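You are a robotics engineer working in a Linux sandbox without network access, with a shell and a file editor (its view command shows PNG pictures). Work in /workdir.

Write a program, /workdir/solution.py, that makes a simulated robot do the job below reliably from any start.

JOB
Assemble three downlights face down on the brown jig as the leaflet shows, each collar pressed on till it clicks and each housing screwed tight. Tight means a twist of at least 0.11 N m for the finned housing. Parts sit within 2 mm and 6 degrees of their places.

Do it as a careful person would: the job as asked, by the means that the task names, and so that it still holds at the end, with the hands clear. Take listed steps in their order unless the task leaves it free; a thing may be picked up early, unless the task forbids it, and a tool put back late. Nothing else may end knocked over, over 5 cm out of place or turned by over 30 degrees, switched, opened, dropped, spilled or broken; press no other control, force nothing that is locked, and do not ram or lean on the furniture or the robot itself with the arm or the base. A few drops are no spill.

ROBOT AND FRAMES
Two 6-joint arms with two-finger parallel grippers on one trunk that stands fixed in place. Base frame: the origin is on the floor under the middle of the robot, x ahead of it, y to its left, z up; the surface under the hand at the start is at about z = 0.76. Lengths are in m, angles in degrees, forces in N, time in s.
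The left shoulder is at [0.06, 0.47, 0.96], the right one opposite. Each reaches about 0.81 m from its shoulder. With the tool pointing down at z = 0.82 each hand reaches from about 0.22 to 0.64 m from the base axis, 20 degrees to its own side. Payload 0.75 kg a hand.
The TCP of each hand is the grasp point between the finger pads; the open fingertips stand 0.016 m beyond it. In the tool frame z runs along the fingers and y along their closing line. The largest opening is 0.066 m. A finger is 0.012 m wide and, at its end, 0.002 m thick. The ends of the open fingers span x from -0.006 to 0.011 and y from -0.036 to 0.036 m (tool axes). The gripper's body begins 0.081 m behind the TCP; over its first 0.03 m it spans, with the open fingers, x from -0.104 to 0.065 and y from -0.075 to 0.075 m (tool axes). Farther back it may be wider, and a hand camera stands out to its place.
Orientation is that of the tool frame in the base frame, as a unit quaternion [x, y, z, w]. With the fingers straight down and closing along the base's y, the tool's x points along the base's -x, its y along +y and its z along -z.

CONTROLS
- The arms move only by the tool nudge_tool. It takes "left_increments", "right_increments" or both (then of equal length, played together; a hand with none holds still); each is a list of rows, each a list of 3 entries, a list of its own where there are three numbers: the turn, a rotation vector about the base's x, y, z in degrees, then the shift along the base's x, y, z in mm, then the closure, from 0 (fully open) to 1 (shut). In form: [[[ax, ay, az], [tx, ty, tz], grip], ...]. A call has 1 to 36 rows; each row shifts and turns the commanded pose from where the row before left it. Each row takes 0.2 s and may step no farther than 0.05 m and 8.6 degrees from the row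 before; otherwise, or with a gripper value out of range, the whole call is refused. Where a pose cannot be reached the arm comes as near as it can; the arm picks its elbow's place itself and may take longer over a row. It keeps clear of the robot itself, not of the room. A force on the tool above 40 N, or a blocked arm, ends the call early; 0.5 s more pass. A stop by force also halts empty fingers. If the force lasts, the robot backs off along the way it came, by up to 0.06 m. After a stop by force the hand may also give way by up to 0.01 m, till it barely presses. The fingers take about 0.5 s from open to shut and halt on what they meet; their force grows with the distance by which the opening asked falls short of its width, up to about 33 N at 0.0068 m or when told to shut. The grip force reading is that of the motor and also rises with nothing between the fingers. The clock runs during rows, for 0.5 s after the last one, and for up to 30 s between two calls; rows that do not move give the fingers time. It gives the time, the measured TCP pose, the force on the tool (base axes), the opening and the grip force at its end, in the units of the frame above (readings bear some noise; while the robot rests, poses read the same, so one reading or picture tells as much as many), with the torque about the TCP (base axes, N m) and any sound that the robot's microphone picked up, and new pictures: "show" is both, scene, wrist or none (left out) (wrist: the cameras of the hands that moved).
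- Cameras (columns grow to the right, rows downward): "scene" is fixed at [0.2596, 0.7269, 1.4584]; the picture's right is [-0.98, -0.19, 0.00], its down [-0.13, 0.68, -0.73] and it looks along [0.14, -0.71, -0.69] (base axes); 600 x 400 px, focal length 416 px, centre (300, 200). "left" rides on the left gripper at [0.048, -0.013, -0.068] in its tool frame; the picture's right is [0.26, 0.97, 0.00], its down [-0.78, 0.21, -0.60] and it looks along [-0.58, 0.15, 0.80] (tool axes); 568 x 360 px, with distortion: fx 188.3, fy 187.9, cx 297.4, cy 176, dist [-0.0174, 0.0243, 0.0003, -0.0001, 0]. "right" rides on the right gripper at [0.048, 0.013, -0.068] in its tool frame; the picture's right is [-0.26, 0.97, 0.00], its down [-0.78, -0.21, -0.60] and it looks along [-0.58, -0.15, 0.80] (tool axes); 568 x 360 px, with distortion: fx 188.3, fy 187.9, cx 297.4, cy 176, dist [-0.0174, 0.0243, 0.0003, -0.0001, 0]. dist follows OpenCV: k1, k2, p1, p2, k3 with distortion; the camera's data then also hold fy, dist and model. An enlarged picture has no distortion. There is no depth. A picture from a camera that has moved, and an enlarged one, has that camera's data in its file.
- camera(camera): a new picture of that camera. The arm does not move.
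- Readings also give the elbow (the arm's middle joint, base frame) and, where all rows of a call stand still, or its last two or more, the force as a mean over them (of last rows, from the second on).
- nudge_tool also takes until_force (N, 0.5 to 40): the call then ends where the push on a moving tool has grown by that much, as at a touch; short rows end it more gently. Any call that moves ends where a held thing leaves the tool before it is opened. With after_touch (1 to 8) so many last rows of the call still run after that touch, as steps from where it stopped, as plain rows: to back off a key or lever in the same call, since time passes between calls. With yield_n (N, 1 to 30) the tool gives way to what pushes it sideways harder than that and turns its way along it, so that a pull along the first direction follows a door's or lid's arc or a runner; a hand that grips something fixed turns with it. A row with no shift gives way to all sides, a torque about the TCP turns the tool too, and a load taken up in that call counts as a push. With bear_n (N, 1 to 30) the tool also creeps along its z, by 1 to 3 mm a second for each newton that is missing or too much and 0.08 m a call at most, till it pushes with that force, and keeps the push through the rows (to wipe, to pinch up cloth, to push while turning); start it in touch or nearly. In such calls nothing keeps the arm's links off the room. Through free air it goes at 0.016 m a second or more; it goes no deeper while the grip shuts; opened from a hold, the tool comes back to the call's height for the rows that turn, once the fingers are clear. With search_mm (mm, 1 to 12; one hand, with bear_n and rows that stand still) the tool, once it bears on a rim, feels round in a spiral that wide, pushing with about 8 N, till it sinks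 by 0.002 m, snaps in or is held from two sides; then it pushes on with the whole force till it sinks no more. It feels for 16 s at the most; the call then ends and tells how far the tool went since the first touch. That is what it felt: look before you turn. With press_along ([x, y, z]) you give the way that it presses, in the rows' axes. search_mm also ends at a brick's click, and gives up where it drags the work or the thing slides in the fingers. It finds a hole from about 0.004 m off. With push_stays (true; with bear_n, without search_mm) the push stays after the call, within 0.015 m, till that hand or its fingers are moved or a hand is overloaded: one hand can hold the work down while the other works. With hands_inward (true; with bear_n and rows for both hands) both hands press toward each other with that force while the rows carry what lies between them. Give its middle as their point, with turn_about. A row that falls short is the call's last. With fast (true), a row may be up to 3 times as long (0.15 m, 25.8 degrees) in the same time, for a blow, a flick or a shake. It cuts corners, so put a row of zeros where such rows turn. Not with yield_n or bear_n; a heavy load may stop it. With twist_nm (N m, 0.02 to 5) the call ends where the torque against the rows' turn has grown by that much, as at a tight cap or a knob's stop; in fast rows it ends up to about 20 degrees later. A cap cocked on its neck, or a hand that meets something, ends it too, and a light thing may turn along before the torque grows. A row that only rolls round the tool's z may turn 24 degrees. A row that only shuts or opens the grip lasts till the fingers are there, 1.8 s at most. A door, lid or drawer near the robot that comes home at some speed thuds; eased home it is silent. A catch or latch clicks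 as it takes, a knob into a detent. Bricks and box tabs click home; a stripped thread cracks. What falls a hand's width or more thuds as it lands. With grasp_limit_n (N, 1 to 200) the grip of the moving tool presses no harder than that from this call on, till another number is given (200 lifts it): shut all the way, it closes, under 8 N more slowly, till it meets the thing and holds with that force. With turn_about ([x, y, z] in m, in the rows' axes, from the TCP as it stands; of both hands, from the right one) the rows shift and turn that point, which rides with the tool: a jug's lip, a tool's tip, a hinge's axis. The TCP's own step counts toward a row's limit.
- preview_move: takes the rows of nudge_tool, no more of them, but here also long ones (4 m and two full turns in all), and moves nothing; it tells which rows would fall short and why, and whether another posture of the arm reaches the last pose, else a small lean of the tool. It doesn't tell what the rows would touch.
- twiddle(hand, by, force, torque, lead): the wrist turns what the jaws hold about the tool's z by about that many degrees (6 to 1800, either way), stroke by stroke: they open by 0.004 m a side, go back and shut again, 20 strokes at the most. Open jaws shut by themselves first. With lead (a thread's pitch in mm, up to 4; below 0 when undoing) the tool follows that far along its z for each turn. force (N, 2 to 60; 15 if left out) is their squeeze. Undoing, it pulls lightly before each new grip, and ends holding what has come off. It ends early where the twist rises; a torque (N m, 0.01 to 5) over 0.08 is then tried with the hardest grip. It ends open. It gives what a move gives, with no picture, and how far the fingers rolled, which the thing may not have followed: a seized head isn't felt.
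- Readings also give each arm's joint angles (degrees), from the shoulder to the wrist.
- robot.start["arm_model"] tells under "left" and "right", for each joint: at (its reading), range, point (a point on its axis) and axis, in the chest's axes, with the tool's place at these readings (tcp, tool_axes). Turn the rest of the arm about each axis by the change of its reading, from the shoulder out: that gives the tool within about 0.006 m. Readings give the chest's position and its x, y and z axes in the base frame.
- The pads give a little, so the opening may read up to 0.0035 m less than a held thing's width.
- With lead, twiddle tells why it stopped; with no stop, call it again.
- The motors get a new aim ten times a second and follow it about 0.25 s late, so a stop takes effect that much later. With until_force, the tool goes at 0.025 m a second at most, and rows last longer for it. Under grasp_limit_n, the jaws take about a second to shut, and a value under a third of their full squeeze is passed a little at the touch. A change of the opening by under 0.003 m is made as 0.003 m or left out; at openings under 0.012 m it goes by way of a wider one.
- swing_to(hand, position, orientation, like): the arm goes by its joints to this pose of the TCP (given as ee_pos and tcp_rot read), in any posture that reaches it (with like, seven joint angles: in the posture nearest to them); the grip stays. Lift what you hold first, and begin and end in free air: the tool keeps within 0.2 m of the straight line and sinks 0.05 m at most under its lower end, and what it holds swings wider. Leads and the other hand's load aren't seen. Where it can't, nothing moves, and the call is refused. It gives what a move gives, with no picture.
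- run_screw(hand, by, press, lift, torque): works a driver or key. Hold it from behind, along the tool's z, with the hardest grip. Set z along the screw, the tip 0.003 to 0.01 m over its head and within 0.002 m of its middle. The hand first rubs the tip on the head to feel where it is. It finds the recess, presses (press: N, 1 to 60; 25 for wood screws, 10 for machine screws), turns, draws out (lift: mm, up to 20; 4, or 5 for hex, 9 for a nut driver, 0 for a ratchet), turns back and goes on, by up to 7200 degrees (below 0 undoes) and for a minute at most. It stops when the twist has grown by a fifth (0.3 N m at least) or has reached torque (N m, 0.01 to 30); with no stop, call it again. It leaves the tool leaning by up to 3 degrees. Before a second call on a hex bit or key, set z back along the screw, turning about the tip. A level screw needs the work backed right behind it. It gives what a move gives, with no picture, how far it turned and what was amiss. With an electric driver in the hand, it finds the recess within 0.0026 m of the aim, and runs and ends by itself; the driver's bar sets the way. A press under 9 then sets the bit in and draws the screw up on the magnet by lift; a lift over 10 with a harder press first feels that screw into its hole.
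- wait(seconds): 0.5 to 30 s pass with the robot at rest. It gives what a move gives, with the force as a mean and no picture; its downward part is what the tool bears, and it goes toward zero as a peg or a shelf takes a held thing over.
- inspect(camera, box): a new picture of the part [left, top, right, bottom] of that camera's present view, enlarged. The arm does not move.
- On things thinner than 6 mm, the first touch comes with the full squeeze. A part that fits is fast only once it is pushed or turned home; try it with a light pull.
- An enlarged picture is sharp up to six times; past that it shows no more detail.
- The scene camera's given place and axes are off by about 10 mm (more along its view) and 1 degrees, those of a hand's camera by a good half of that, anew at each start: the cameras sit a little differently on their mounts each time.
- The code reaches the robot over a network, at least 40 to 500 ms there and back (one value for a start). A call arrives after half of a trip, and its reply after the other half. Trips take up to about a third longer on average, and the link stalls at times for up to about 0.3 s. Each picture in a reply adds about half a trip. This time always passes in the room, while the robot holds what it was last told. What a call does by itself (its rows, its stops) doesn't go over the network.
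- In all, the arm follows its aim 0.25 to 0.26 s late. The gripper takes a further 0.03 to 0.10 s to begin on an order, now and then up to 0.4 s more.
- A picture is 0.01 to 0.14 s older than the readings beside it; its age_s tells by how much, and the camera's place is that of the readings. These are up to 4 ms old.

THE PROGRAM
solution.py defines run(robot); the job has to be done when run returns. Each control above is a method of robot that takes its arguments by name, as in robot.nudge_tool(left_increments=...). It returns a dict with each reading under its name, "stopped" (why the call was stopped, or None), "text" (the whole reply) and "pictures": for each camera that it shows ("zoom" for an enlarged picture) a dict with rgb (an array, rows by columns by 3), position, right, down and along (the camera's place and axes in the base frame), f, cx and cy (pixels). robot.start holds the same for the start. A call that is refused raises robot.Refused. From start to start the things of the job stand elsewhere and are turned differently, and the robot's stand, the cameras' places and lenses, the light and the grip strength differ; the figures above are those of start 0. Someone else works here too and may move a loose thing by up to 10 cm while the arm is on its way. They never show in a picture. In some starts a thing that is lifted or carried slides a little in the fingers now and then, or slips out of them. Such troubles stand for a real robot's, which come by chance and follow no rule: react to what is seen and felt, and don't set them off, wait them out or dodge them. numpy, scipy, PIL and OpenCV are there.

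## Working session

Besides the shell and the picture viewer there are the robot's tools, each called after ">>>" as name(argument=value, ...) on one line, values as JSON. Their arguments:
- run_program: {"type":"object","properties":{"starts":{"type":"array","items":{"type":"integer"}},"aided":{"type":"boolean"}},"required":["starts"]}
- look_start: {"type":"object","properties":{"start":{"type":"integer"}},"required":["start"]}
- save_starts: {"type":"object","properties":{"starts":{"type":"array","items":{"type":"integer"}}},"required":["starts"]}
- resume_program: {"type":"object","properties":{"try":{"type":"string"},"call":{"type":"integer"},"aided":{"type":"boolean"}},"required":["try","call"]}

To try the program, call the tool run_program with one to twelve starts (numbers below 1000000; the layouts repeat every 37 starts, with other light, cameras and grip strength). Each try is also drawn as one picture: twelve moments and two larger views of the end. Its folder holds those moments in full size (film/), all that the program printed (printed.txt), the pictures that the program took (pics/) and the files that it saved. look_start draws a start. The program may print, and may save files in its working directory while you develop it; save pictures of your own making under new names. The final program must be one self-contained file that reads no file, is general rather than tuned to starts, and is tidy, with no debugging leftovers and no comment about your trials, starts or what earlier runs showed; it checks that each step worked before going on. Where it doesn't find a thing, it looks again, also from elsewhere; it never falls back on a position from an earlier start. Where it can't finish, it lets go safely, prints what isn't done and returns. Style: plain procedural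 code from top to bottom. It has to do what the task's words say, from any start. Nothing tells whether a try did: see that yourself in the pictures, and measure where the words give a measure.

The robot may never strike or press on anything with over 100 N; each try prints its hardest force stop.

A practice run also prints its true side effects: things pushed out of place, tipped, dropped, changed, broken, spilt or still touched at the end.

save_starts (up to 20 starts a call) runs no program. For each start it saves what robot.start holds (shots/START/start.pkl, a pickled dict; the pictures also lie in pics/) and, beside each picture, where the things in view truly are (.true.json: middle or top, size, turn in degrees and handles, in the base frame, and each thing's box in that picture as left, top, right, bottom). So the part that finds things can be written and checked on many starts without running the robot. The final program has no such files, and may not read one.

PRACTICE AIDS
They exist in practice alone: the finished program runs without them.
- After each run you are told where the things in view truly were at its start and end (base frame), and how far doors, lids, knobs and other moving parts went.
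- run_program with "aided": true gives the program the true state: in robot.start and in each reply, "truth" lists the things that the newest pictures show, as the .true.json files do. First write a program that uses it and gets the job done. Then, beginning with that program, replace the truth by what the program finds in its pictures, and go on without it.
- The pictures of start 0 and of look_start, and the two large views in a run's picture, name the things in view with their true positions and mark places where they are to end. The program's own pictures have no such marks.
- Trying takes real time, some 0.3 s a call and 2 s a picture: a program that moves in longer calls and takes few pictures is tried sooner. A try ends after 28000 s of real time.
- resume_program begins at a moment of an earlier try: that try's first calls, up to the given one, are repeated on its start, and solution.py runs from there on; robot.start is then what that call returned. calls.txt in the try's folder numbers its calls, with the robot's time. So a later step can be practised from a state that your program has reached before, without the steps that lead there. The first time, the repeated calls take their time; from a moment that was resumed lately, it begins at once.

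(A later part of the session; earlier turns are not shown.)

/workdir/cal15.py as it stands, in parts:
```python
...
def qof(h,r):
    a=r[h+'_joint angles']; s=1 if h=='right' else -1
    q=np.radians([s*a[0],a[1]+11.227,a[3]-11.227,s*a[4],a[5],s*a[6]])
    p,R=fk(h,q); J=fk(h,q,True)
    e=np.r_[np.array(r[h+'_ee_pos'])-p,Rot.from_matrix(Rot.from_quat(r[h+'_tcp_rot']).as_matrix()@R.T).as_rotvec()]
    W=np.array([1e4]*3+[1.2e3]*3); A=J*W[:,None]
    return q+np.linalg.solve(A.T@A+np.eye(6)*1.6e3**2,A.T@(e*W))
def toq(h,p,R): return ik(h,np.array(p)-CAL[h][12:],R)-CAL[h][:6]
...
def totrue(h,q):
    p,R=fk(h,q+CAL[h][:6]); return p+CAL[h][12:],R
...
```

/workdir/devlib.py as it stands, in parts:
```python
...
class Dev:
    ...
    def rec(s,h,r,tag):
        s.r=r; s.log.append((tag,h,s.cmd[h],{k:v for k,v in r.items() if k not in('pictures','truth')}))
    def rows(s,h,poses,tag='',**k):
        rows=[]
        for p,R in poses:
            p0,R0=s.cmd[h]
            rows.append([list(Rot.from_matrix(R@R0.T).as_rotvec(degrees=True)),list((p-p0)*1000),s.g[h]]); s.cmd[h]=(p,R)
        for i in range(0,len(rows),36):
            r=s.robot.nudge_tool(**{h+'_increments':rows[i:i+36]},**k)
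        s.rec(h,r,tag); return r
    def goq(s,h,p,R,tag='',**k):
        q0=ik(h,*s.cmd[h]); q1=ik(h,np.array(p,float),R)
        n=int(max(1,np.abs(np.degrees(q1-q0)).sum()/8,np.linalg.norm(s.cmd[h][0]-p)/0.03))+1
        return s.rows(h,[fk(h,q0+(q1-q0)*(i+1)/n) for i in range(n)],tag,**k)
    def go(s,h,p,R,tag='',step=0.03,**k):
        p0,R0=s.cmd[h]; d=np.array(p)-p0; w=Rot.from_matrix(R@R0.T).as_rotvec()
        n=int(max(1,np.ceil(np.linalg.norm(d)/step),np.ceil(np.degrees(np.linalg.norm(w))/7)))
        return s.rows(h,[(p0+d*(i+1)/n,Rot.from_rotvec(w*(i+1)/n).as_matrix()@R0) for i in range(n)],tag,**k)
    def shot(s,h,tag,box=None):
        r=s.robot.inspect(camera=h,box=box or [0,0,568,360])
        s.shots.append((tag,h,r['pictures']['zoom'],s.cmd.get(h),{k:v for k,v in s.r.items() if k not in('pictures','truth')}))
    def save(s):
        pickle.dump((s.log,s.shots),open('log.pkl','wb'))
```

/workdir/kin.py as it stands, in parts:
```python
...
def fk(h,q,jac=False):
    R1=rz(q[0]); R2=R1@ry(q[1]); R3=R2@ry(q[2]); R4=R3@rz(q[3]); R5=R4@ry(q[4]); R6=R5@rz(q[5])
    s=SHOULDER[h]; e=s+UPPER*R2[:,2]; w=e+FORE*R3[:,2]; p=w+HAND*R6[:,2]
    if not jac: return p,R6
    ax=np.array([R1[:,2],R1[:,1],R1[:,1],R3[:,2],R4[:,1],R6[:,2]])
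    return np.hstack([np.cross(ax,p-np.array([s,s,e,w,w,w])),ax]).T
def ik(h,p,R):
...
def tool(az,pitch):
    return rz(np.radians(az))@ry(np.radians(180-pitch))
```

```bash
cd /workdir; cat $(ls -d runs/0*_start15 | tail -1)/printed.txt
```

```text
0 open1   rad [1.9 3.4 2.4 2.1 0.6 0.4 0.2 0.7 0.4 0.3] tan [-1.  -1.  -0.7 -0.7 -0.7 -0.8 -0.8 -0.7 -0.7 -0.8]
0 open5   rad [1.6 3.8 3.3 2.7 1.9 1.1 1.1 1.2 1.3 2.1] tan [ 1.1  0.8  0.8  0.4  0.3  0.1 -0.2 -0.1 -0.3 -0.1]
0 i.5n1   rad [ 1.9  3.4  2.   0.9  0.9  0.4 -0.8 -2.3 -1.1 -0.9] tan [ 1.   0.1 -0.1 -0.5 -0.4 -0.5 -0.7 -0.5 -0.7 -0.6]
Traceback (most recent call last):
  File "solution.py", line 99, in run
    D.goq(h,P+np.r_[rng.uniform(-.05,.05,2),0.09],R); sync(); D.goq(h,P+[0,0,0.075],R); D.go(h,P+[0,0,0.035],R,step=0.01)
    ~~~~~^^^^^^^^^^^^^^^^^^^^^^^^^^^^^^^^^^^^^^^^^^^
  File "solution.py", line 43, in goq
    n=int(max(1,np.abs(np.degrees(q1-q0)).sum()/8,np.linalg.norm(s.cmd[h][0]-p)/0.03))+1
                                  ~~^~~
TypeError: unsupported operand type(s) for -: 'NoneType' and 'float'
```

```bash
cd /workdir; cat kin.py devlib.py cal15.py > solution.py; cat >> solution.py <<'E'
def run(robot):
    np.set_printoptions(suppress=True,linewidth=250,precision=2)
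    D=Dev(robot); h='right'
    D.goq('left',[0.3,0.4,1.0],tool(0,0))
    P,R=np.array([0.48,-0.05,0.88]),tool(45,12)
    D.goq(h,P,R); q0=ik(h,P,R)
    SG=np.array([1,1,-1,1,-1,1])
    def swing(q,like=True):
        p,R=fk(h,q); a=np.degrees(q); k={}
        if like: k=dict(like=[a[0],a[1]-11.227,0,a[2]+11.227,a[3],a[4],a[5]])
        r=robot.swing_to(hand=h,position=list(p),orientation=list(Rot.from_matrix(R).as_quat()),**k); D.cmd[h]=(p,R); D.rec(h,r,'swing'); return qof(h,r)
    for like,step in ((True,1),(True,.3),(True,.1),(False,.3)):
        for sg in (1,-1):
            q=q0-sg*np.radians(4*step+2.5)*SG; swing(q,like); q=q+sg*np.radians(2.5)*SG; last=swing(q,like)
            for k in range(8):
                t=D.r['clock']; q=q+sg*np.radians(step)*SG; n=swing(q,like)
                print(like,step*sg,'dq',np.degrees(n-last),'e',np.degrees(q-n),round(D.r['clock']-t,1)); last=n
    print(D.r['text'])
    D.save()
E
```

```text
(no output)
```

>>> run_program(starts=[15])

```text
start 15: the program ran to its end; ended at 71 s after 82 calls; force stops 0; side effects: none; picture: runs/015_start15/film.png
truly, at the start (base frame, m): trim ring middle [0.289, 0.279, 0.766], turned 74.0 degrees; small bowl middle [0.296, 0.081, 0.773], turned 134.0 degrees; led module middle [0.552, -0.006, 0.765], turned 39.0 degrees; trim ring middle [0.412, 0.255, 0.766], turned -102.0 degrees; small bowl middle [0.425, 0.366, 0.773], turned -161.0 degrees; spot lens middle [0.382, 0.054, 0.765], turned -64.0 degrees; led module middle [0.367, -0.06, 0.765], turned 172.0 degrees; trim ring middle [0.563, 0.266, 0.766], turned -89.0 degrees; small bowl middle [0.573, 0.383, 0.773], turned -26.0 degrees; spot lens middle [0.327, -0.159, 0.765], turned -34.0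 degrees; led module middle [0.43, -0.274, 0.765], turned -158.0 degrees; small collar middle [0.549, -0.166, 0.771], turned -20.0 degrees; finned housing middle [0.289, -0.4, 0.791], turned 50.0 degrees; small collar middle [0.595, -0.317, 0.771], turned 66.0 degrees; finned housing middle [0.388, -0.356, 0.791], turned -172.0 degrees; small collar middle [0.499, -0.25, 0.771], turned -84.0 degrees
truly, at the end (base frame, m): trim ring middle [0.289, 0.279, 0.766], turned 74.0 degrees; small bowl middle [0.296, 0.081, 0.773], turned 134.0 degrees; led module middle [0.552, -0.006, 0.765], turned 39.0 degrees; trim ring middle [0.412, 0.255, 0.766], turned -102.0 degrees; small bowl middle [0.425, 0.366, 0.773], turned -161.0 degrees; spot lens middle [0.382, 0.054, 0.765], turned -64.0 degrees; led module middle [0.367, -0.06, 0.765], turned 172.0 degrees; trim ring middle [0.563, 0.266, 0.766], turned -89.0 degrees; small bowl middle [0.573, 0.383, 0.773], turned -26.0 degrees; spot lens middle [0.327, -0.159, 0.765], turned -34.0 degrees; led module middle [0.43, -0.274, 0.765], turned -158.0 degrees; small collar middle [0.549, -0.166, 0.771], turned -20.0 degrees; small collar middle [0.595, -0.317, 0.771], turned 66.0 degrees; finned housing middle [0.388, -0.356, 0.791], turned -172.0 degrees; small collar middle [0.499, -0.25, 0.771], turned -84.0 degrees; finned housing middle [0.636, -0.139, 0.791], turned -79.0 degrees
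0.01 -0.    0.   -0.07] e [-0.14 -2.32 -0.23 -0.32  0.05 -0.06] 0.7
True -0.1 dq [-0.05 -0.11  0.05 -0.29 -0.03 -0.04] e [-0.18 -2.31 -0.18 -0.12  0.18 -0.11] 0.8
True -0.1 dq [-0.15 -0.22  0.32 -0.01  0.03 -0.1 ] e [-0.13 -2.19 -0.4  -0.22  0.24 -0.11] 0.7
False 0.3 dq [ 0.02  0.32 -0.47  0.28 -0.18  0.1 ] e [ 0.14 -0.48 -0.62  0.22 -0.54  0.18] 0.9
False 0.3 dq [ 0.26  0.37 -0.31  0.35 -0.42  0.18] e [ 0.17 -0.55 -0.62  0.17 -0.43  0.3 ] 0.7
False 0.3 dq [ 0.32  0.28 -0.41  0.23 -0.1   0.44] e [ 0.15 -0.52 -0.51  0.25 -0.63  0.16] 0.8
False 0.3 dq [ 0.35  0.11 -0.01  0.14 -0.7   0.37] e [ 0.11 -0.33 -0.79  0.41 -0.23  0.1 ] 0.8
False 0.3 dq [ 0.28  0.66 -0.7   0.44 -0.11  0.33] e [ 0.12 -0.7  -0.39  0.27 -0.42  0.07] 0.8
False 0.3 dq [ 0.37  0.12 -0.1   0.17 -0.29  0.31] e [ 0.05 -0.52 -0.59  0.4  -0.43  0.06] 0.7
False 0.3 dq [ 0.26  0.23 -0.08  0.49 -0.49  0.17] e [ 0.09 -0.45 -0.81  0.22 -0.24  0.19] 0.8
False 0.3 dq [ 0.25  0.32 -0.4   0.23 -0.23  0.23] e [ 0.14 -0.47 -0.71  0.28 -0.31  0.26] 0.8
False -0.3 dq [ 0.   -0.59  0.99  0.01  0.1  -0.59] e [-0.13 -2.32 -0.19 -0.31 -0.11  0.09] 0.7
False -0.3 dq [-0.34 -0.39  0.6  -0.28  0.01 -0.28] e [-0.09 -2.22 -0.49 -0.33  0.19  0.07] 0.8
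False -0.3 dq [-0.28 -0.4   0.32 -0.33  0.33 -0.35] e [-0.12 -2.12 -0.52 -0.3   0.16  0.12] 0.8
False -0.3 dq [-0.3  -0.   -0.02 -0.27  0.28 -0.27] e [-0.12 -2.42 -0.19 -0.34  0.18  0.09] 0.7
False -0.3 dq [-0.23 -0.21  0.17 -0.52  0.78 -0.08] e [-0.19 -2.51 -0.07 -0.12 -0.3  -0.13] 0.8
False -0.3 dq [-0.31 -0.4   0.21 -0.29  0.02 -0.21] e [-0.18 -2.42  0.03 -0.12 -0.02 -0.22] 0.8
False -0.3 dq [-0.49 -0.29  0.32  0.    0.41 -0.6 ] e [ 0.01 -2.43  0.   -0.42 -0.12  0.08] 0.7
False -0.3 dq [-0.17 -0.54  0.71 -0.42 -0.02 -0.14] e [-0.12 -2.19 -0.4  -0.31  0.2  -0.09] 0.8
clock: 70.9
left_ee_pos: [0.2969, 0.4002, 1.0012]
left_tcp_rot: [-0.001, 1.0, -0.002, -0.001]
left_contact_force: [0.6, -0.9, -0.2]
left_ft_torque: [0.02, 0.02, -0.01]
left_width: 0.066
left_gripper_force: 0.1
left_joint angles: [16.2, -20.0, 0.0, 121.8, 0.3, 78.3, 16.2]
left_elbow: [0.0148, 0.4831, 1.2618]
right_ee_pos: [0.4812, -0.0684, 0.86]
right_tcp_rot: [-0.384, 0.92, 0.02, 0.071]
right_contact_force: [11.5, 11.0, -1.5]
right_ft_torque: [-0.04, 0.19, -0.03]
right_width: 0.066
right_gripper_force: 0.0
right_joint angles: [43.9, 46.8, 0.0, 55.5, -0.9, 69.3, -1.1]
right_elbow: [0.2471, -0.2901, 1.122]
chest position: [0.0, 0.0001, 0.9599]
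chest axes: [[1.0, 0.0, 0.0], [0.0, 1.0, 0.0], [0.0, 0.0, 1.0]]
```

```bash
cd /workdir; cat $(ls -d runs/0*_start15 | tail -1)/printed.txt
```

```text
True 1 dq [ 0.68  0.91 -0.7   1.36 -1.08  0.94] e [ 0.13 -0.45 -0.87 -0.04 -0.39  0.18] 0.7
True 1 dq [ 0.94  0.83 -0.86  1.09 -1.08  0.76] e [ 0.19 -0.28 -1.01 -0.12 -0.31  0.42] 0.8
True 1 dq [ 1.26  1.22 -1.31  0.66 -1.16  1.56] e [-0.07 -0.5  -0.7   0.22 -0.15 -0.13] 0.8
True 1 dq [ 0.77  0.94 -0.91  1.09 -0.76  0.51] e [ 0.17 -0.44 -0.78  0.13 -0.39  0.36] 0.8
True 1 dq [ 1.24  0.97 -0.92  0.71 -1.07  1.46] e [-0.07 -0.41 -0.87  0.41 -0.32 -0.11] 0.8
True 1 dq [ 0.84  1.09 -1.17  1.31 -0.67  0.58] e [ 0.09 -0.5  -0.7   0.1  -0.65  0.31] 0.8
True 1 dq [ 1.13  0.87 -0.77  0.62 -1.2   1.38] e [-0.04 -0.37 -0.93  0.49 -0.44 -0.07] 0.7
True 1 dq [ 0.83  1.07 -1.1   1.48 -1.18  0.65] e [ 0.14 -0.44 -0.84  0.01 -0.27  0.27] 0.8
True -1 dq [-0.63 -0.94  0.68 -1.1   1.23 -0.97] e [-0.12 -2.69  0.5  -0.11 -0.27 -0.12] 0.8
True -1 dq [-0.99 -1.24  1.5  -0.98  0.56 -0.71] e [-0.13 -2.45 -0.   -0.13  0.17 -0.41] 0.8
True -1 dq [-1.1  -1.11  1.09 -1.03  0.99 -1.03] e [-0.03 -2.34 -0.1  -0.1   0.18 -0.37] 0.8
True -1 dq [-0.94 -1.12  1.33 -1.01  0.62 -1.17] e [-0.09 -2.22 -0.42 -0.09  0.56 -0.21] 0.8
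True -1 dq [-1.   -1.01  0.87 -1.01  1.26 -1.19] e [-0.09 -2.21 -0.29 -0.08  0.29 -0.01] 0.8
True -1 dq [-1.07 -0.86  0.63 -0.75  1.14 -0.87] e [-0.02 -2.35  0.09 -0.33  0.15 -0.14] 0.7
True -1 dq [-0.92 -0.93  0.99 -1.24  1.29 -1.03] e [-0.09 -2.42  0.1  -0.1  -0.14 -0.11] 0.8
True -1 dq [-0.98 -1.22  1.36 -1.09  0.46 -0.82] e [-0.11 -2.21 -0.27 -0.01  0.4  -0.29] 0.8
True 0.3 dq [-0.02  0.57 -0.85  0.49 -0.1   0.02] e [ 0.11 -0.58 -0.51  0.11 -0.5   0.26] 0.8
True 0.3 dq [ 0.17  0.25 -0.19  0.22 -0.25  0.07] e [ 0.24 -0.54 -0.63  0.2  -0.55  0.49] 0.7
True 0.3 dq [ 0.39  0.2  -0.24  0.3  -0.56  0.51] e [ 0.15 -0.44 -0.68  0.2  -0.29  0.28] 0.8
True 0.3 dq [ 0.26  0.53 -0.68  0.43 -0.15  0.18] e [ 0.19 -0.67 -0.3   0.07 -0.44  0.4 ] 0.8
True 0.3 dq [ 0.35  0.1  -0.1   0.27 -0.71  0.33] e [ 0.14 -0.46 -0.5   0.11 -0.03  0.38] 0.7
True 0.3 dq [0.26 0.27 0.03 0.23 0.01 0.7 ] e [ 0.18 -0.44 -0.83  0.17 -0.34 -0.02] 0.8
True 0.3 dq [ 0.39  0.44 -0.63  0.2  -0.13  0.3 ] e [ 0.09 -0.58 -0.5   0.27 -0.52 -0.02] 0.8
True 0.3 dq [ 0.29  0.15 -0.07  0.1  -0.47  0.29] e [ 0.1  -0.43 -0.73  0.47 -0.35 -0.01] 0.7
True -0.3 dq [ 0.11 -0.34  0.46 -0.47  0.37 -0.49] e [-0.12 -2.33 -0.25 -0.24  0.34  0.07] 0.7
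True -0.3 dq [-0.31 -0.19  0.08 -0.2   0.69 -0.3 ] e [-0.11 -2.43 -0.02 -0.33 -0.04  0.07] 0.8
True -0.3 dq [-0.24 -0.5   0.68 -0.45 -0.01 -0.32] e [-0.17 -2.24 -0.41 -0.18  0.26  0.09] 0.8
True -0.3 dq [-0.34 -0.13  0.07 -0.08  0.27 -0.3 ] e [-0.13 -2.41 -0.18 -0.4   0.29  0.1 ] 0.7
True -0.3 dq [-0.21 -0.12  0.02 -0.56  0.79 -0.07] e [-0.21 -2.59  0.11 -0.15 -0.2  -0.14] 0.8
True -0.3 dq [-0.38 -0.69  0.82 -0.24  0.05 -0.34] e [-0.13 -2.2  -0.41 -0.21  0.05 -0.1 ] 0.8
True -0.3 dq [-0.34 -0.28  0.22 -0.26  0.01 -0.36] e [-0.1  -2.22 -0.33 -0.24  0.34 -0.03] 0.8
True -0.3 dq [-0.28 -0.48  0.61 -0.23  0.29 -0.41] e [-0.11 -2.04 -0.64 -0.31  0.35  0.08] 0.7
True 0.1 dq [ 0.02  0.02 -0.07  0.29 -0.37  0.2 ] e [-0.16 -0.25 -1.03  0.3  -0.03  0.01] 0.8
True 0.1 dq [-0.01  0.2  -0.12  0.01 -0.01  0.22] e [-0.06 -0.35 -1.01  0.39 -0.13 -0.11] 0.7
True 0.1 dq [ 0.01  0.09 -0.11  0.31 -0.42  0.01] e [ 0.04 -0.35 -1.01  0.18  0.2  -0.02] 0.8
True 0.1 dq [ 0.01  0.08 -0.07  0.   -0.05  0.  ] e [ 0.12 -0.33 -1.04  0.28  0.14  0.08] 0.8
True 0.1 dq [ 0.11  0.19 -0.31 -0.02  0.    0.1 ] e [ 0.12 -0.42 -0.83  0.4   0.04  0.07] 0.8
True 0.1 dq [ 0.04  0.18 -0.23  0.5  -0.02  0.  ] e [ 0.17 -0.5  -0.7  -0.01 -0.04  0.17] 0.8
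True 0.1 dq [ 0.1   0.06 -0.07 -0.01  0.    0.2 ] e [ 0.17 -0.46 -0.73  0.1  -0.14  0.07] 0.8
True 0.1 dq [ 0.16  0.29 -0.42  0.01  0.09  0.09] e [ 0.11 -0.65 -0.41  0.19 -0.32  0.08] 0.7
True -0.1 dq [ 0.02 -0.37  0.66 -0.06 -0.05 -0.19] e [ 0.05 -2.27 -0.38 -0.23  0.19  0.08] 0.8
True -0.1 dq [-0.02 -0.15  0.14 -0.3   0.02 -0.09] e [-0.03 -2.21 -0.42 -0.02  0.27  0.08] 0.8
True -0.1 dq [-0.   -0.07  0.14 -0.02  0.03  0.  ] e [-0.13 -2.24 -0.46 -0.1   0.33 -0.03] 0.7
True -0.1 dq [-0.   -0.14  0.12 -0.11  0.55  0.03] e [-0.23 -2.21 -0.48 -0.1  -0.12 -0.15] 0.8
True -0.1 dq [-0.17  0.01 -0.06  0.02  0.03 -0.23] e [-0.15 -2.32 -0.32 -0.22 -0.05 -0.02] 0.8
True -0.1 dq [-0.12 -0.1   0.01 -0.    0.   -0.07] e [-0.14 -2.32 -0.23 -0.32  0.05 -0.06] 0.7
True -0.1 dq [-0.05 -0.11  0.05 -0.29 -0.03 -0.04] e [-0.18 -2.31 -0.18 -0.12  0.18 -0.11] 0.8
True -0.1 dq [-0.15 -0.22  0.32 -0.01  0.03 -0.1 ] e [-0.13 -2.19 -0.4  -0.22  0.24 -0.11] 0.7
False 0.3 dq [ 0.02  0.32 -0.47  0.28 -0.18  0.1 ] e [ 0.14 -0.48 -0.62  0.22 -0.54  0.18] 0.9
False 0.3 dq [ 0.26  0.37 -0.31  0.35 -0.42  0.18] e [ 0.17 -0.55 -0.62  0.17 -0.43  0.3 ] 0.7
False 0.3 dq [ 0.32  0.28 -0.41  0.23 -0.1   0.44] e [ 0.15 -0.52 -0.51  0.25 -0.63  0.16] 0.8
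False 0.3 dq [ 0.35  0.11 -0.01  0.14 -0.7   0.37] e [ 0.11 -0.33 -0.79  0.41 -0.23  0.1 ] 0.8
False 0.3 dq [ 0.28  0.66 -0.7   0.44 -0.11  0.33] e [ 0.12 -0.7  -0.39  0.27 -0.42  0.07] 0.8
False 0.3 dq [ 0.37  0.12 -0.1   0.17 -0.29  0.31] e [ 0.05 -0.52 -0.59  0.4  -0.43  0.06] 0.7
False 0.3 dq [ 0.26  0.23 -0.08  0.49 -0.49  0.17] e [ 0.09 -0.45 -0.81  0.22 -0.24  0.19] 0.8
False 0.3 dq [ 0.25  0.32 -0.4   0.23 -0.23  0.23] e [ 0.14 -0.47 -0.71  0.28 -0.31  0.26] 0.8
False -0.3 dq [ 0.   -0.59  0.99  0.01  0.1  -0.59] e [-0.13 -2.32 -0.19 -0.31 -0.11  0.09] 0.7
False -0.3 dq [-0.34 -0.39  0.6  -0.28  0.01 -0.28] e [-0.09 -2.22 -0.49 -0.33  0.19  0.07] 0.8
False -0.3 dq [-0.28 -0.4   0.32 -0.33  0.33 -0.35] e [-0.12 -2.12 -0.52 -0.3   0.16  0.12] 0.8
False -0.3 dq [-0.3  -0.   -0.02 -0.27  0.28 -0.27] e [-0.12 -2.42 -0.19 -0.34  0.18  0.09] 0.7
False -0.3 dq [-0.23 -0.21  0.17 -0.52  0.78 -0.08] e [-0.19 -2.51 -0.07 -0.12 -0.3  -0.13] 0.8
False -0.3 dq [-0.31 -0.4   0.21 -0.29  0.02 -0.21] e [-0.18 -2.42  0.03 -0.12 -0.02 -0.22] 0.8
False -0.3 dq [-0.49 -0.29  0.32  0.    0.41 -0.6 ] e [ 0.01 -2.43  0.   -0.42 -0.12  0.08] 0.7
False -0.3 dq [-0.17 -0.54  0.71 -0.42 -0.02 -0.14] e [-0.12 -2.19 -0.4  -0.31  0.2  -0.09] 0.8
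clock: 70.9
left_ee_pos: [0.2969, 0.4002, 1.0012]
left_tcp_rot: [-0.001, 1.0, -0.002, -0.001]
left_contact_force: [0.6, -0.9, -0.2]
left_ft_torque: [0.02, 0.02, -0.01]
left_width: 0.066
left_gripper_force: 0.1
left_joint angles: [16.2, -20.0, 0.0, 121.8, 0.3, 78.3, 16.2]
left_elbow: [0.0148, 0.4831, 1.2618]
right_ee_pos: [0.4812, -0.0684, 0.86]
right_tcp_rot: [-0.384, 0.92, 0.02, 0.071]
right_contact_force: [11.5, 11.0, -1.5]
right_ft_torque: [-0.04, 0.19, -0.03]
right_width: 0.066
right_gripper_force: 0.0
right_joint angles: [43.9, 46.8, 0.0, 55.5, -0.9, 69.3, -1.1]
right_elbow: [0.2471, -0.2901, 1.122]
chest position: [0.0, 0.0001, 0.9599]
chest axes: [[1.0, 0.0, 0.0], [0.0, 1.0, 0.0], [0.0, 0.0, 1.0]]
```

```bash
cd /workdir; cat > t8.py <<'E'
exec(open('kin.py').read()); exec(open('cal15.py').read())
import pickle,sys
np.set_printoptions(precision=2,suppress=True,linewidth=200)
log,_=pickle.load(open(sys.argv[1]+'/log.pkl','rb'))
for i,(tag,h,(p,R),r) in enumerate(log[:42]):
    if h!='right':continue
    a=r[h+'_joint angles']; raw=np.radians([a[0],a[1]+11.227,a[3]-11.227,a[4],a[5],a[6]])
    qc=ik(h,p,R); q=qof(h,r); pr,Rr=fk(h,q)
    print('e',np.degrees(qc-q),'raw-fused',np.degrees(raw-q),'cart',(pr-p)*1000,Rot.from_matrix(Rr@R.T).as_rotvec(degrees=True),r[h+'_contact_force'],r[h+'_ft_torque'])
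E
python3 t8.py runs/015_start15
```

```text
e [ 0.33  0.38 -1.   -1.09 -0.44  0.47] raw-fused [ 0.03  0.02  0.01  0.01  0.   -0.03] cart [-3.89 -3.6  -2.22] [-0.05  1.44 -0.05] [-8.1, -8.0, -0.1] [-0.17, 0.15, 0.02]
e [ 0.46 -2.14 -0.11 -0.12  0.46 -0.41] raw-fused [-0.04  0.01  0.   -0.02  0.   -0.01] cart [  1.28  -4.06 -21.07] [-0.96  1.47 -0.84] [11.4, 7.4, -1.7] [0.19, -0.13, -0.01]
e [-0.19 -0.54 -0.57  0.32 -0.48  0.12] raw-fused [ 0.01 -0.   -0.05  0.02 -0.03  0.02] cart [-4.08 -2.49 -8.64] [-1.3   0.97  0.33] [-3.4, -1.8, 2.2] [-0.24, 0.05, 0.01]
e [ 0.13 -0.45 -0.87 -0.04 -0.39  0.18] raw-fused [ 0.03 -0.01  0.05 -0.04  0.05 -0.02] cart [-3.49 -4.74 -9.63] [-1.15  1.29  0.02] [-9.6, -7.1, -0.1] [-0.2, 0.12, 0.02]
e [ 0.19 -0.28 -1.01 -0.12 -0.31  0.42] raw-fused [-0.01 -0.04  0.01 -0.02  0.03  0.02] cart [-3.29 -5.11 -8.8 ] [-1.06  1.22  0.2 ] [-8.8, -7.3, 0.9] [-0.2, 0.09, 0.0]
e [-0.07 -0.5  -0.7   0.22 -0.15 -0.13] raw-fused [ 0.03  0.04  0.02  0.02 -0.01 -0.03] cart [-3.06 -2.96 -9.23] [-1.07  0.83 -0.03] [-2.5, -1.7, 0.9] [-0.2, 0.11, -0.01]
e [ 0.17 -0.44 -0.78  0.13 -0.39  0.36] raw-fused [ 0.07  0.    0.03  0.03  0.05 -0.04] cart [-2.33 -5.31 -9.36] [-1.28  1.    0.21] [-8.3, -8.0, -0.6] [-0.15, 0.07, 0.03]
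e [-0.07 -0.41 -0.87  0.41 -0.32 -0.11] raw-fused [ 0.03  0.04  0.05  0.01  0.02 -0.01] cart [-3.41 -4.36 -9.6 ] [-1.41  0.83  0.05] [-8.5, -8.0, 1.6] [-0.24, 0.1, -0.01]
e [ 0.09 -0.5  -0.7   0.1  -0.65  0.31] raw-fused [-0.01  0.04  0.02  0.   -0.    0.01] cart [-3.2  -5.26 -9.95] [-1.46  1.13  0.25] [-8.5, -8.6, 1.0] [-0.21, 0.11, 0.03]
e [-0.04 -0.37 -0.93  0.49 -0.44 -0.07] raw-fused [-0.04 -0.03 -0.02 -0.01 -0.    0.03] cart [ -3.29  -5.35 -10.  ] [-1.61  0.83  0.07] [-7.3, -9.4, -0.1] [-0.19, 0.05, 0.04]
e [ 0.14 -0.44 -0.84  0.01 -0.27  0.27] raw-fused [ 0.04 -0.   -0.02  0.01 -0.02 -0.03] cart [ -2.31  -4.93 -10.1 ] [-1.2   0.95  0.14] [-8.1, -9.6, 0.1] [-0.13, 0.01, 0.02]
e [-0.3  -0.35 -1.04  0.59 -0.36 -0.24] raw-fused [-0.   -0.01 -0.02 -0.01 -0.02 -0.04] cart [ -5.23  -4.04 -10.85] [-1.7   0.7   0.23] [-8.2, -8.7, 1.2] [-0.21, 0.06, 0.03]
e [ 0.24 -2.63  0.18 -0.21 -0.04 -0.09] raw-fused [ 0.04  0.01 -0.   -0.01  0.    0.01] cart [ -1.32  -4.48 -27.19] [-1.73  1.81 -0.37] [10.3, 12.7, -2.2] [0.24, -0.07, -0.03]
e [-0.12 -2.69  0.5  -0.11 -0.27 -0.12] raw-fused [-0.02  0.05  0.01 -0.01 -0.03 -0.02] cart [ -3.67  -1.57 -25.88] [-1.74  1.75  0.  ] [10.7, 11.3, -3.6] [0.2, -0.11, 0.03]
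e [-0.13 -2.45 -0.   -0.13  0.17 -0.41] raw-fused [-0.03 -0.01  0.01 -0.03  0.01 -0.01] cart [ -3.83  -1.52 -25.71] [-1.53  1.72 -0.3 ] [9.7, 10.5, -2.8] [0.17, -0.08, -0.01]
e [-0.03 -2.34 -0.1  -0.1   0.18 -0.37] raw-fused [-0.03  0.    0.02  0.    0.02  0.03] cart [ -3.08  -2.25 -24.87] [-1.51  1.7  -0.35] [11.1, 11.1, -2.2] [0.13, -0.01, -0.02]
e [-0.09 -2.22 -0.42 -0.09  0.56 -0.21] raw-fused [ 0.01  0.02 -0.    0.01  0.   -0.01] cart [ -3.35  -1.65 -25.01] [-1.38  1.56 -0.13] [10.9, 10.5, -3.1] [0.2, -0.11, 0.0]
e [-0.09 -2.21 -0.29 -0.08  0.29 -0.01] raw-fused [ 0.01  0.03  0.03  0.02  0.04 -0.01] cart [ -3.44  -1.73 -24.08] [-1.47  1.64  0.06] [10.0, 11.0, -1.5] [0.09, 0.01, 0.02]
e [-0.02 -2.35  0.09 -0.33  0.15 -0.14] raw-fused [-0.02 -0.01  0.   -0.03 -0.01 -0.04] cart [ -2.72  -0.82 -23.25] [-1.18  1.78 -0.18] [10.4, 8.8, -2.5] [0.2, -0.09, -0.02]
e [-0.09 -2.42  0.1  -0.1  -0.14 -0.11] raw-fused [ 0.01  0.02  0.01  0.    0.   -0.01] cart [ -3.39  -1.38 -23.77] [-1.57  1.9  -0.04] [8.2, 7.6, -3.4] [0.19, -0.09, 0.0]
e [-0.11 -2.21 -0.27 -0.01  0.4  -0.29] raw-fused [-0.01  0.04  0.05 -0.01  0.04  0.01] cart [ -2.79  -0.91 -23.14] [-1.31  1.58 -0.15] [7.9, 7.3, -3.1] [0.21, -0.08, -0.02]
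e [ 0.17 -1.88 -0.57  0.25  0.01 -0.05] raw-fused [-0.03 -0.03  0.05 -0.05  0.05 -0.05] cart [ -2.14  -5.18 -21.69] [-1.78  1.67 -0.17] [6.1, 5.2, -1.7] [-0.2, 0.17, 0.04]
e [-0.21 -0.31 -1.06  0.31 -0.3  -0.02] raw-fused [-0.01  0.03  0.05  0.01  0.04 -0.02] cart [-5.14 -3.46 -9.46] [-1.38  1.    0.24] [-8.6, -8.8, -0.2] [-0.23, 0.12, 0.01]
e [ 0.11 -0.58 -0.51  0.11 -0.5   0.26] raw-fused [ 0.01 -0.04  0.    0.01  0.04 -0.04] cart [-2.38 -4.4  -9.24] [-1.23  1.04  0.16] [-8.0, -7.8, 0.2] [-0.07, 0.0, 0.06]
e [ 0.24 -0.54 -0.63  0.2  -0.55  0.49] raw-fused [ 0.04  0.01 -0.01 -0.   -0.01 -0.01] cart [-1.72 -5.98 -9.47] [-1.4   1.03  0.28] [-7.9, -7.4, 1.0] [-0.17, 0.07, 0.01]
e [ 0.15 -0.44 -0.68  0.2  -0.29  0.28] raw-fused [ 0.05  0.    0.03 -0.    0.05 -0.02] cart [-1.78 -4.78 -8.7 ] [-1.17  0.84  0.17] [-4.2, -3.3, 1.7] [-0.23, 0.11, 0.05]
e [ 0.19 -0.67 -0.3   0.07 -0.44  0.4 ] raw-fused [-0.01  0.07  0.02 -0.03  0.    0.  ] cart [-1.14 -4.24 -8.94] [-1.1   0.89  0.22] [-9.6, -8.9, -1.2] [0.09, -0.21, 0.04]
e [ 0.14 -0.46 -0.5   0.11 -0.03  0.38] raw-fused [ 0.04 -0.02  0.02  0.01  0.01 -0.02] cart [-0.81 -3.37 -7.77] [-0.83  0.57  0.25] [0.5, 0.7, 2.6] [-0.22, 0.1, 0.0]
e [ 0.18 -0.44 -0.83  0.17 -0.34 -0.02] raw-fused [-0.02  0.   -0.01 -0.03 -0.   -0.02] cart [-2.07 -5.6  -9.65] [-1.26  1.01 -0.17] [-8.1, -8.3, 0.4] [-0.2, 0.06, 0.0]
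e [ 0.09 -0.58 -0.5   0.27 -0.52 -0.02] raw-fused [-0.01 -0.03  0.02 -0.03  0.03 -0.02] cart [-2.05 -4.7  -9.32] [-1.32  0.92 -0.06] [-8.3, -8.2, -0.4] [-0.14, 0.0, 0.02]
e [ 0.1  -0.43 -0.73  0.47 -0.35 -0.01] raw-fused [-0.    0.02 -0.01 -0.03 -0.01 -0.01] cart [-1.68 -5.35 -9.05] [-1.4   0.71 -0.01] [-6.3, -5.7, 1.3] [-0.21, 0.12, 0.04]
e [-0.16 -0.36 -1.    0.18 -0.4   0.17] raw-fused [ 0.04 -0.02  0.02 -0.02  0.04 -0.03] cart [ -5.06  -3.97 -10.31] [-1.46  0.99  0.38] [-8.9, -8.3, -0.2] [-0.22, 0.05, 0.04]
e [ 0.29 -2.37 -0.09 -0.4   0.41 -0.12] raw-fused [-0.01 -0.03  0.03 -0.    0.05 -0.02] cart [ -0.77  -3.37 -24.99] [-1.18  1.72 -0.5 ] [11.1, 10.5, -2.5] [0.2, -0.06, -0.02]
e [-0.12 -2.33 -0.25 -0.24  0.34  0.07] raw-fused [-0.02  0.02 -0.03 -0.04 -0.01 -0.03] cart [ -4.09  -1.36 -25.45] [-1.45  1.7   0.13] [10.2, 9.7, -2.5] [0.24, -0.1, -0.07]
e [-0.11 -2.43 -0.02 -0.33 -0.04  0.07] raw-fused [-0.01  0.01 -0.01 -0.03 -0.   -0.03] cart [ -4.59  -1.52 -25.46] [-1.57  1.97  0.11] [9.0, 9.8, -4.3] [0.22, -0.09, -0.04]
e [-0.17 -2.24 -0.41 -0.18  0.26  0.09] raw-fused [ 0.03  0.    0.01  0.02  0.   -0.01] cart [ -4.87  -1.63 -25.38] [-1.58  1.79  0.22] [11.9, 11.6, -2.4] [-0.02, 0.08, -0.04]
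e [-0.13 -2.41 -0.18 -0.4   0.29  0.1 ] raw-fused [ 0.07  0.04  0.04 -0.    0.03 -0.  ] cart [ -4.45  -0.78 -25.71] [-1.36  1.89  0.14] [9.0, 9.8, -2.7] [0.19, -0.11, -0.02]
e [-0.21 -2.59  0.11 -0.15 -0.2  -0.14] raw-fused [-0.01 -0.05  0.02 -0.05  0.04 -0.04] cart [ -4.99  -1.18 -26.18] [-1.77  2.02  0.05] [7.3, 6.1, -2.7] [0.22, -0.1, -0.02]
e [-0.13 -2.2  -0.41 -0.21  0.05 -0.1 ] raw-fused [-0.03  0.04  0.01 -0.01 -0.    0.  ] cart [ -5.07  -2.1  -24.89] [-1.63  1.98  0.  ] [12.1, 10.5, -0.7] [-0.14, 0.22, -0.02]
e [-0.1  -2.22 -0.33 -0.24  0.34 -0.03] raw-fused [ 0.    0.02 -0.01 -0.04 -0.02 -0.03] cart [ -3.92  -1.33 -24.43] [-1.36  1.76  0.02] [7.5, 7.1, -2.4] [0.19, -0.04, -0.03]
e [-0.11 -2.04 -0.64 -0.31  0.35  0.08] raw-fused [-0.01  0.01 -0.03 -0.01 -0.01 -0.02] cart [ -4.92  -1.75 -24.25] [-1.41  1.88  0.14] [10.9, 10.3, -1.2] [-0.09, 0.21, -0.05]
```

```bash
cd /workdir; cat > t8.py <<'E'
exec(open('kin.py').read()); exec(open('cal15.py').read())
import pickle,sys
np.set_printoptions(precision=2,suppress=True,linewidth=200)
log,_=pickle.load(open('runs/015_start15/log.pkl','rb'))
L=[l for l in log if l[0]=='swing']; h='right'
groups=[L[i*10+2:i*10+10] for i in (0,1,2,3,6,7)]
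def test(name,f):
    E=[];N=[]
    for g in groups:
        e=np.array([ik(h,*c)-qof(h,r) for _,_,c,r in g]); n=np.array([ik(h,*c)-ik(h,*f(*c)) for _,_,c,r in g])
        E.append(e-e.mean(0)); N.append(n-n.mean(0))
    E=np.vstack(E);N=np.vstack(N)
    print(name.ljust(12),np.array([np.corrcoef(E[:,j],N[:,j]+1e-12*np.random.randn(len(N)))[0,1] for j in range(6)]),np.degrees(N.std(0)),np.degrees(E.std(0)))
for s in (0.0005,0.001,0.002): test('pos%g'%s,lambda p,R:(np.round(p/s)*s,R))
for s in (0.001,0.005,0.01): test('quat%g'%s,lambda p,R:(p,Rot.from_quat(np.round(Rot.from_matrix(R).as_quat()/s)*s).as_matrix()))
for s in (0.01,np.radians(.5),np.radians(1)):
    test('rpy%g'%s,lambda p,R:(p,Rot.from_euler('xyz',np.round(Rot.from_matrix(R).as_euler('xyz')/s)*s).as_matrix()))
    test('rv%g'%s,lambda p,R:(p,Rot.from_rotvec(np.round(Rot.from_matrix(R).as_rotvec()/s)*s).as_matrix()))
# joint quantisation
for j in range(6):
    best=[]
    for s in np.arange(0.1,0.8,0.002):
        z=np.concatenate([(lambda e,q:(e-e.mean())*np.exp(2j*np.pi*q/s))(np.array([ik(h,*c)[j]-qof(h,r)[j] for _,_,c,r in g]),np.degrees([ik(h,*c)[j] for _,_,c,r in g])) for g in groups]) if 0 else None
    break
E
python3 t8.py
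```

```text
pos0.0005    [0.05 0.12 0.06 0.08 0.06 0.17] [0.01 0.04 0.07 0.   0.04 0.01] [0.06 0.12 0.19 0.12 0.18 0.15]
pos0.001     [ 0.    0.17  0.07  0.05  0.16 -0.1 ] [0.03 0.09 0.17 0.01 0.09 0.03] [0.06 0.12 0.19 0.12 0.18 0.15]
pos0.002     [-0.05 -0.05  0.1  -0.09  0.34 -0.01] [0.05 0.15 0.29 0.01 0.16 0.06] [0.06 0.12 0.19 0.12 0.18 0.15]
quat0.001    [-0.04  0.03 -0.01  0.09  0.21  0.08] [0.01 0.03 0.06 0.03 0.07 0.03] [0.06 0.12 0.19 0.12 0.18 0.15]
quat0.005    [-0.09  0.04 -0.03 -0.14 -0.03 -0.16] [0.06 0.16 0.33 0.18 0.35 0.23] [0.06 0.12 0.19 0.12 0.18 0.15]
quat0.01     [-0.2  -0.19 -0.14 -0.23 -0.05 -0.13] [0.11 0.29 0.58 0.36 0.62 0.31] [0.06 0.12 0.19 0.12 0.18 0.15]
rpy0.01      [-0.18  0.1   0.12 -0.13  0.07 -0.19] [0.06 0.13 0.27 0.2  0.28 0.26] [0.06 0.12 0.19 0.12 0.18 0.15]
rv0.01       [-0.01 -0.17 -0.09 -0.05 -0.1  -0.06] [0.04 0.15 0.3  0.12 0.32 0.11] [0.06 0.12 0.19 0.12 0.18 0.15]
rpy0.00872665 [-0.06  0.1   0.03 -0.09  0.08  0.03] [0.05 0.12 0.24 0.16 0.25 0.19] [0.06 0.12 0.19 0.12 0.18 0.15]
rv0.00872665 [ 0.    0.03  0.06 -0.13 -0.01 -0.06] [0.04 0.13 0.27 0.14 0.28 0.13] [0.06 0.12 0.19 0.12 0.18 0.15]
rpy0.0174533 [ 0.04 -0.07 -0.02  0.24 -0.15 -0.03] [0.1  0.2  0.41 0.33 0.43 0.38] [0.06 0.12 0.19 0.12 0.18 0.15]
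rv0.0174533  [ 0.13 -0.01 -0.05  0.08 -0.12  0.09] [0.08 0.23 0.47 0.26 0.49 0.28] [0.06 0.12 0.19 0.12 0.18 0.15]
```

```bash
cd /workdir; cat > mv1.py <<'E'
BAND=np.radians([.11,0.92,.3,.17,.17,.12])
MID={h:np.radians([0,-1.2,-0.3,0,-0.1,0]) for h in ('left','right')}
def sync(D,h):
    p,R=D.cmd[h]; D.rec(h,D.robot.swing_to(hand=h,position=list(p),orientation=list(Rot.from_matrix(R).as_quat())),'sync')
def moveq(D,h,qt,learn=True,n=None,tag='',**k):
    q=qof(h,D.r); qc=ik(h,*D.cmd[h]); d=qt-q; s=np.clip(d/np.radians(0.1),-1,1)
    new=qt+MID[h]+BAND*s
    n=n or int(max(2,np.abs(np.degrees(new-qc)).sum()/8))+1
    r=D.rows(h,[fk(h,qc+(new-qc)*(i+1)/n) for i in range(n)],tag,**k)
    q1=qof(h,D.r)
    if learn:
        off=new-q1-MID[h]; moved=np.abs(q1-q)>np.radians(0.12)
        obs=np.where(moved,off-BAND*np.sign(q1-q),off-np.clip(off,-BAND,BAND))
        MID[h]=MID[h]+obs*np.array([0,.5,.35,.1,.2,.1])
    return r
def fine(D,h,p,R,n=4,tol=0.6,ztol=1.0,tag=''):
    qt=toq(h,p,R)
    for k in range(n):
        moveq(D,h,qt,tag=tag)
        e=(totrue(h,qof(h,D.r))[0]-p)*1000
        print('    fine',k,e.round(1),np.degrees(MID[h]).round(2))
        if np.hypot(*e[:2])<tol and abs(e[2])<ztol: break
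E
cat kin.py devlib.py cal15.py mv1.py > solution.py; cat >> solution.py <<'E'
def run(robot):
    np.set_printoptions(suppress=True,linewidth=200,precision=2)
    D=Dev(robot)
    def now(h): return totrue(h,qof(h,D.r))
    def grip(h,g):
        D.g[h]=g; D.rows(h,[D.cmd[h]]); D.rec(h,robot.wait(seconds=0.5),'w'); print('  width',D.r[h+'_width'],D.r[h+'_gripper_force'])
    def zoom(h,tag,P,rad):
        p,R=now(h); s=1 if h=='right' else -1
        M=np.array([[-0.25624*s,0.96661,0],[-0.77551,-0.20571*s,-0.59689],[-0.577,-0.15279*s,0.80233]])
        Q=M@(R.T@(np.array(P)-p)-[0.0475,0.0126*s,-0.068]); u,v=Q[:2]/Q[2]*188+[297,176]; k=min(rad/Q[2]*188,175)
        u=np.clip(u,k*1.58,568-k*1.58); v=np.clip(v,k,360-k)
        D.shot(h,tag,[int(u-k*1.58),int(v-k),int(u+k*1.58),int(v+k)])
    park={'left':([0.3,0.3,0.98],tool(0,0)),'right':([0.3,-0.3,0.98],tool(0,0))}
    for h in park: moveq(D,h,toq(h,*park[h]),False); sync(D,h)
    ST=np.array([0.46994,-0.02503,0]); Z=np.array([0,0,1.])
    for name,h,xy,tip,az,az2,pitch,w,seat,rad in (('ring','left',[0.412,0.255],0.7665,-42,-30,27,0.066,0.7715,0.05),('bowl','left',[0.296,0.081],0.780,-55,-50,24,0.05,0.774,0.04),('lens','left',[0.382,0.054],0.7635,-52,-50,24,0.04,0.7976,0.03),
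                       ('collar','right',[0.499,-0.25],0.767,27,47,14,0.055,0.792,0.035),('led','right',[0.367,-0.06],0.7635,50,47,14,0.045,0.81,0.03)):
        print(name); C=np.array(xy+[0.76]); R=tool(az,pitch); T=C+Z*(tip-0.76)-R[:,2]*0.016
        D.g[h]=1-w/0.066
        moveq(D,h,toq(h,T+Z*0.11,R)); fine(D,h,T+Z*0.04,R,1); zoom(h,name+'_pre',C+Z*0.01,rad*1.2)
        fine(D,h,T+Z*0.015,R,3,1); fine(D,h,T,R,3,0.8)
        grip(h,1); p,Rn=now(h); off=Rn.T@(C-p); off[1]=0; Rg=Rn.T
        zoom(h,name+'_shut',C+Z*0.01,rad)
        moveq(D,h,toq(h,T+Z*0.08,R))
        R=tool(az2,pitch)
        def at(z): return ST+Z*z-R@off
        def where(): p,Rn=now(h); return (p+Rn@off-ST)*1000
        moveq(D,h,toq(h,at(seat+0.06),R)); fine(D,h,at(seat+0.035),R,1); zoom(h,name+'_hover35',ST+Z*(seat+0.02),rad*1.3)
        fine(D,h,at(seat+0.018),R,4,0.5); zoom(h,name+'_hover18',ST+Z*(seat+0.01),rad*1.2)
        for z in np.arange(0.014,-0.0125,-0.003):
            r=moveq(D,h,toq(h,at(seat+z),R),z>0.012); print('  down',round((seat+z)*1000,1),where(),r[h+'_contact_force'],r['stopped'],r.get('sound'))
        zoom(h,name+'_down',ST+Z*(seat+0.01),rad*1.2)
        if name=='collar':
            for f in (5,10,15,20,25):
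                r=D.rows(h,[D.cmd[h]]*10,bear_n=f,press_along=[0,0,-1]); print('  bear',f,where(),r[h+'_contact_force'],r['stopped'],[l for l in r['text'].split('\n') if not l.startswith(('left','right','chest'))])
        grip(h,1-w/0.066)
        D.go(h,D.cmd[h][0]+Z*0.07,D.cmd[h][1],step=0.015)
        D.cmd[h]=fk(h,qof(h,D.r)); sync(D,h)
        fine(D,h,at(seat+0.04),R,1); zoom(h,name+'_after',ST+Z*seat,0.05)
        moveq(D,h,toq(h,at(seat+0.1),R))
        if name in('lens','led'): moveq(D,h,toq(h,*park[h]))
        D.save()
E
```

```text
(no output)
```

>>> run_program(starts=[15])

```text
start 15: the program ran to its end; ended at 244 s after 191 calls; force stops 0; side effects: none; picture: runs/016_start15/film.png
truly, at the start (base frame, m): trim ring middle [0.289, 0.279, 0.766], turned 74.0 degrees; small bowl middle [0.296, 0.081, 0.773], turned 134.0 degrees; led module middle [0.552, -0.006, 0.765], turned 39.0 degrees; trim ring middle [0.412, 0.255, 0.766], turned -102.0 degrees; small bowl middle [0.425, 0.366, 0.773], turned -161.0 degrees; spot lens middle [0.382, 0.054, 0.765], turned -64.0 degrees; led module middle [0.367, -0.06, 0.765], turned 172.0 degrees; trim ring middle [0.563, 0.266, 0.766], turned -89.0 degrees; small bowl middle [0.573, 0.383, 0.773], turned -26.0 degrees; spot lens middle [0.327, -0.159, 0.765], turned -34.0 degrees; led module middle [0.43, -0.274, 0.765], turned -158.0 degrees; small collar middle [0.549, -0.166, 0.771], turned -20.0 degrees; finned housing middle [0.289, -0.4, 0.791], turned 50.0 degrees; small collar middle [0.595, -0.317, 0.771], turned 66.0 degrees; finned housing middle [0.388, -0.356, 0.791], turned -172.0 degrees; small collar middle [0.499, -0.25, 0.771], turned -84.0 degrees
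truly, at the end (base frame, m): trim ring middle [0.289, 0.279, 0.766], turned 74.0 degrees; small bowl middle [0.47, -0.025, 0.788], turned 146.0 degrees; led module middle [0.552, -0.006, 0.765], turned 39.0 degrees; trim ring middle [0.471, -0.025, 0.778], turned -90.0 degrees; small bowl middle [0.425, 0.366, 0.773], turned -161.0 degrees; led module middle [0.469, -0.025, 0.817], turned 169.0 degrees; trim ring middle [0.563, 0.266, 0.766], turned -89.0 degrees; small bowl middle [0.573, 0.383, 0.773], turned -26.0 degrees; spot lens middle [0.327, -0.159, 0.765], turned -34.0 degrees; led module middle [0.43, -0.274, 0.765], turned -158.0 degrees; small collar middle [0.549, -0.166, 0.771], turned -20.0 degrees; finned housing middle [0.289, -0.4, 0.791], turned 50.0 degrees; small collar middle [0.595, -0.317, 0.771], turned 66.0 degrees; finned housing middle [0.388, -0.356, 0.791], turned -172.0 degrees; small collar middle [0.47, -0.025, 0.805], turned -57.0 degrees; finned housing middle [0.636, -0.139, 0.791], turned -79.0 degrees
  fine 2 [ 0.5 -0.4 -1. ] [ 0.   -1.39 -0.42 -0.05 -0.16  0.13]
    fine 3 [-0.6  0.8  0.3] [ 0.   -1.36 -0.49 -0.08 -0.1   0.16]
  down 806.0 [  0.33  -0.17 806.66] [0.3, 0.3, 2.4] None None
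  down 803.0 [  0.04  -0.97 802.33] [-7.4, -9.4, 1.0] None None
  down 800.0 [  1.03   0.66 799.81] [-2.7, -3.8, 1.1] None None
  down 797.0 [ -0.32  -0.2  797.  ] [1.8, 1.8, 2.6] None None
  down 794.0 [  1.04   1.16 795.32] [-9.1, -10.0, 2.9] None None
  down 791.0 [  1.52   2.11 795.19] [0.3, 1.3, 8.3] None None
  down 788.0 [  1.88   2.59 794.88] [0.2, 1.0, 13.7] None None
  down 785.0 [  1.98   2.73 794.88] [-2.4, -2.8, 13.6] None None
  down 782.0 [  2.43   2.9  794.64] [-8.4, -9.1, 15.4] None None
  bear 5 [  1.55   1.75 794.68] [-4.9, -3.8, 7.3] None ['clock: 183.4']
  bear 10 [  2.57   2.86 794.8 ] [-2.4, -2.7, 13.5] None ['clock: 186.0']
  bear 15 [  3.86   3.79 794.48] [-5.9, -5.6, 16.5] None ['clock: 188.6']
  bear 20 [  3.95   4.1  793.11] [-9.6, -11.1, 22.2] None ['clock: 191.1', 'heard: snap']
  bear 25 [  5.32   5.65 790.77] [-9.9, -11.0, 26.2] None ['clock: 193.7']
  width 0.055 0.0
    fine 0 [-0.4 -0.8 -2.9] [ 0.   -1.37 -0.6  -0.05 -0.04  0.13]
led
    fine 0 [ 0.  -0.5  1.4] [ 0.   -1.2  -0.51 -0.06 -0.03  0.09]
    fine 0 [1.  0.6 0.8] [ 0.   -1.22 -0.42 -0.06 -0.06  0.08]
    fine 1 [0.9 0.6 0.6] [ 0.   -1.22 -0.36 -0.06 -0.07  0.12]
    fine 2 [0.7 0.4 0.5] [ 0.   -1.22 -0.3  -0.06 -0.07  0.14]
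    fine 0 [1.4 0.2 0.9] [ 0.   -1.21 -0.25 -0.03 -0.08  0.16]
    fine 1 [ 0.3 -0.7  0.3] [ 0.   -1.21 -0.23 -0.02 -0.17  0.12]
  width 0.0288 32.9
    fine 0 [-0.   0.8 -1.1] [ 0.   -1.16 -0.5  -0.02 -0.14  0.12]
    fine 0 [ 1.  -0.2  0.2] [ 0.   -1.2  -0.44  0.01 -0.15  0.1 ]
    fine 1 [-0.9 -0.4 -1.3] [ 0.   -1.2  -0.51  0.   -0.15  0.1 ]
    fine 2 [-0.4  0.  -0.9] [ 0.   -1.2  -0.58 -0.01 -0.08  0.1 ]
  down 824.0 [  0.85   0.19 823.21] [-2.2, -2.0, 1.2] None None
  down 821.0 [  0.15   0.38 820.43] [1.1, 2.1, 3.2] None None
  down 818.0 [ -0.49  -0.45 815.92] [-1.8, -2.9, 2.2] None None
  down 815.0 [ -0.37   0.79 816.12] [0.9, 1.8, 0.0] None None
  down 812.0 [  0.06   0.79 812.61] [-0.3, 1.2, 2.3] None None
  down 809.0 [ -0.35   0.51 811.05] [-3.4, -3.5, 4.0] None None
  down 806.0 [  1.     1.37 811.03] [-0.6, -1.4, 7.7] None None
  down 803.0 [  1.56   1.72 810.88] [-4.7, -5.6, 9.8] None None
  down 800.0 [  2.27   2.78 811.01] [-3.0, -4.0, 11.9] None None
  width 0.0447 0.1
    fine 0 [-0.5 -0.1 -1.8] [ 0.   -1.33 -0.58  0.01 -0.03  0.11]
```

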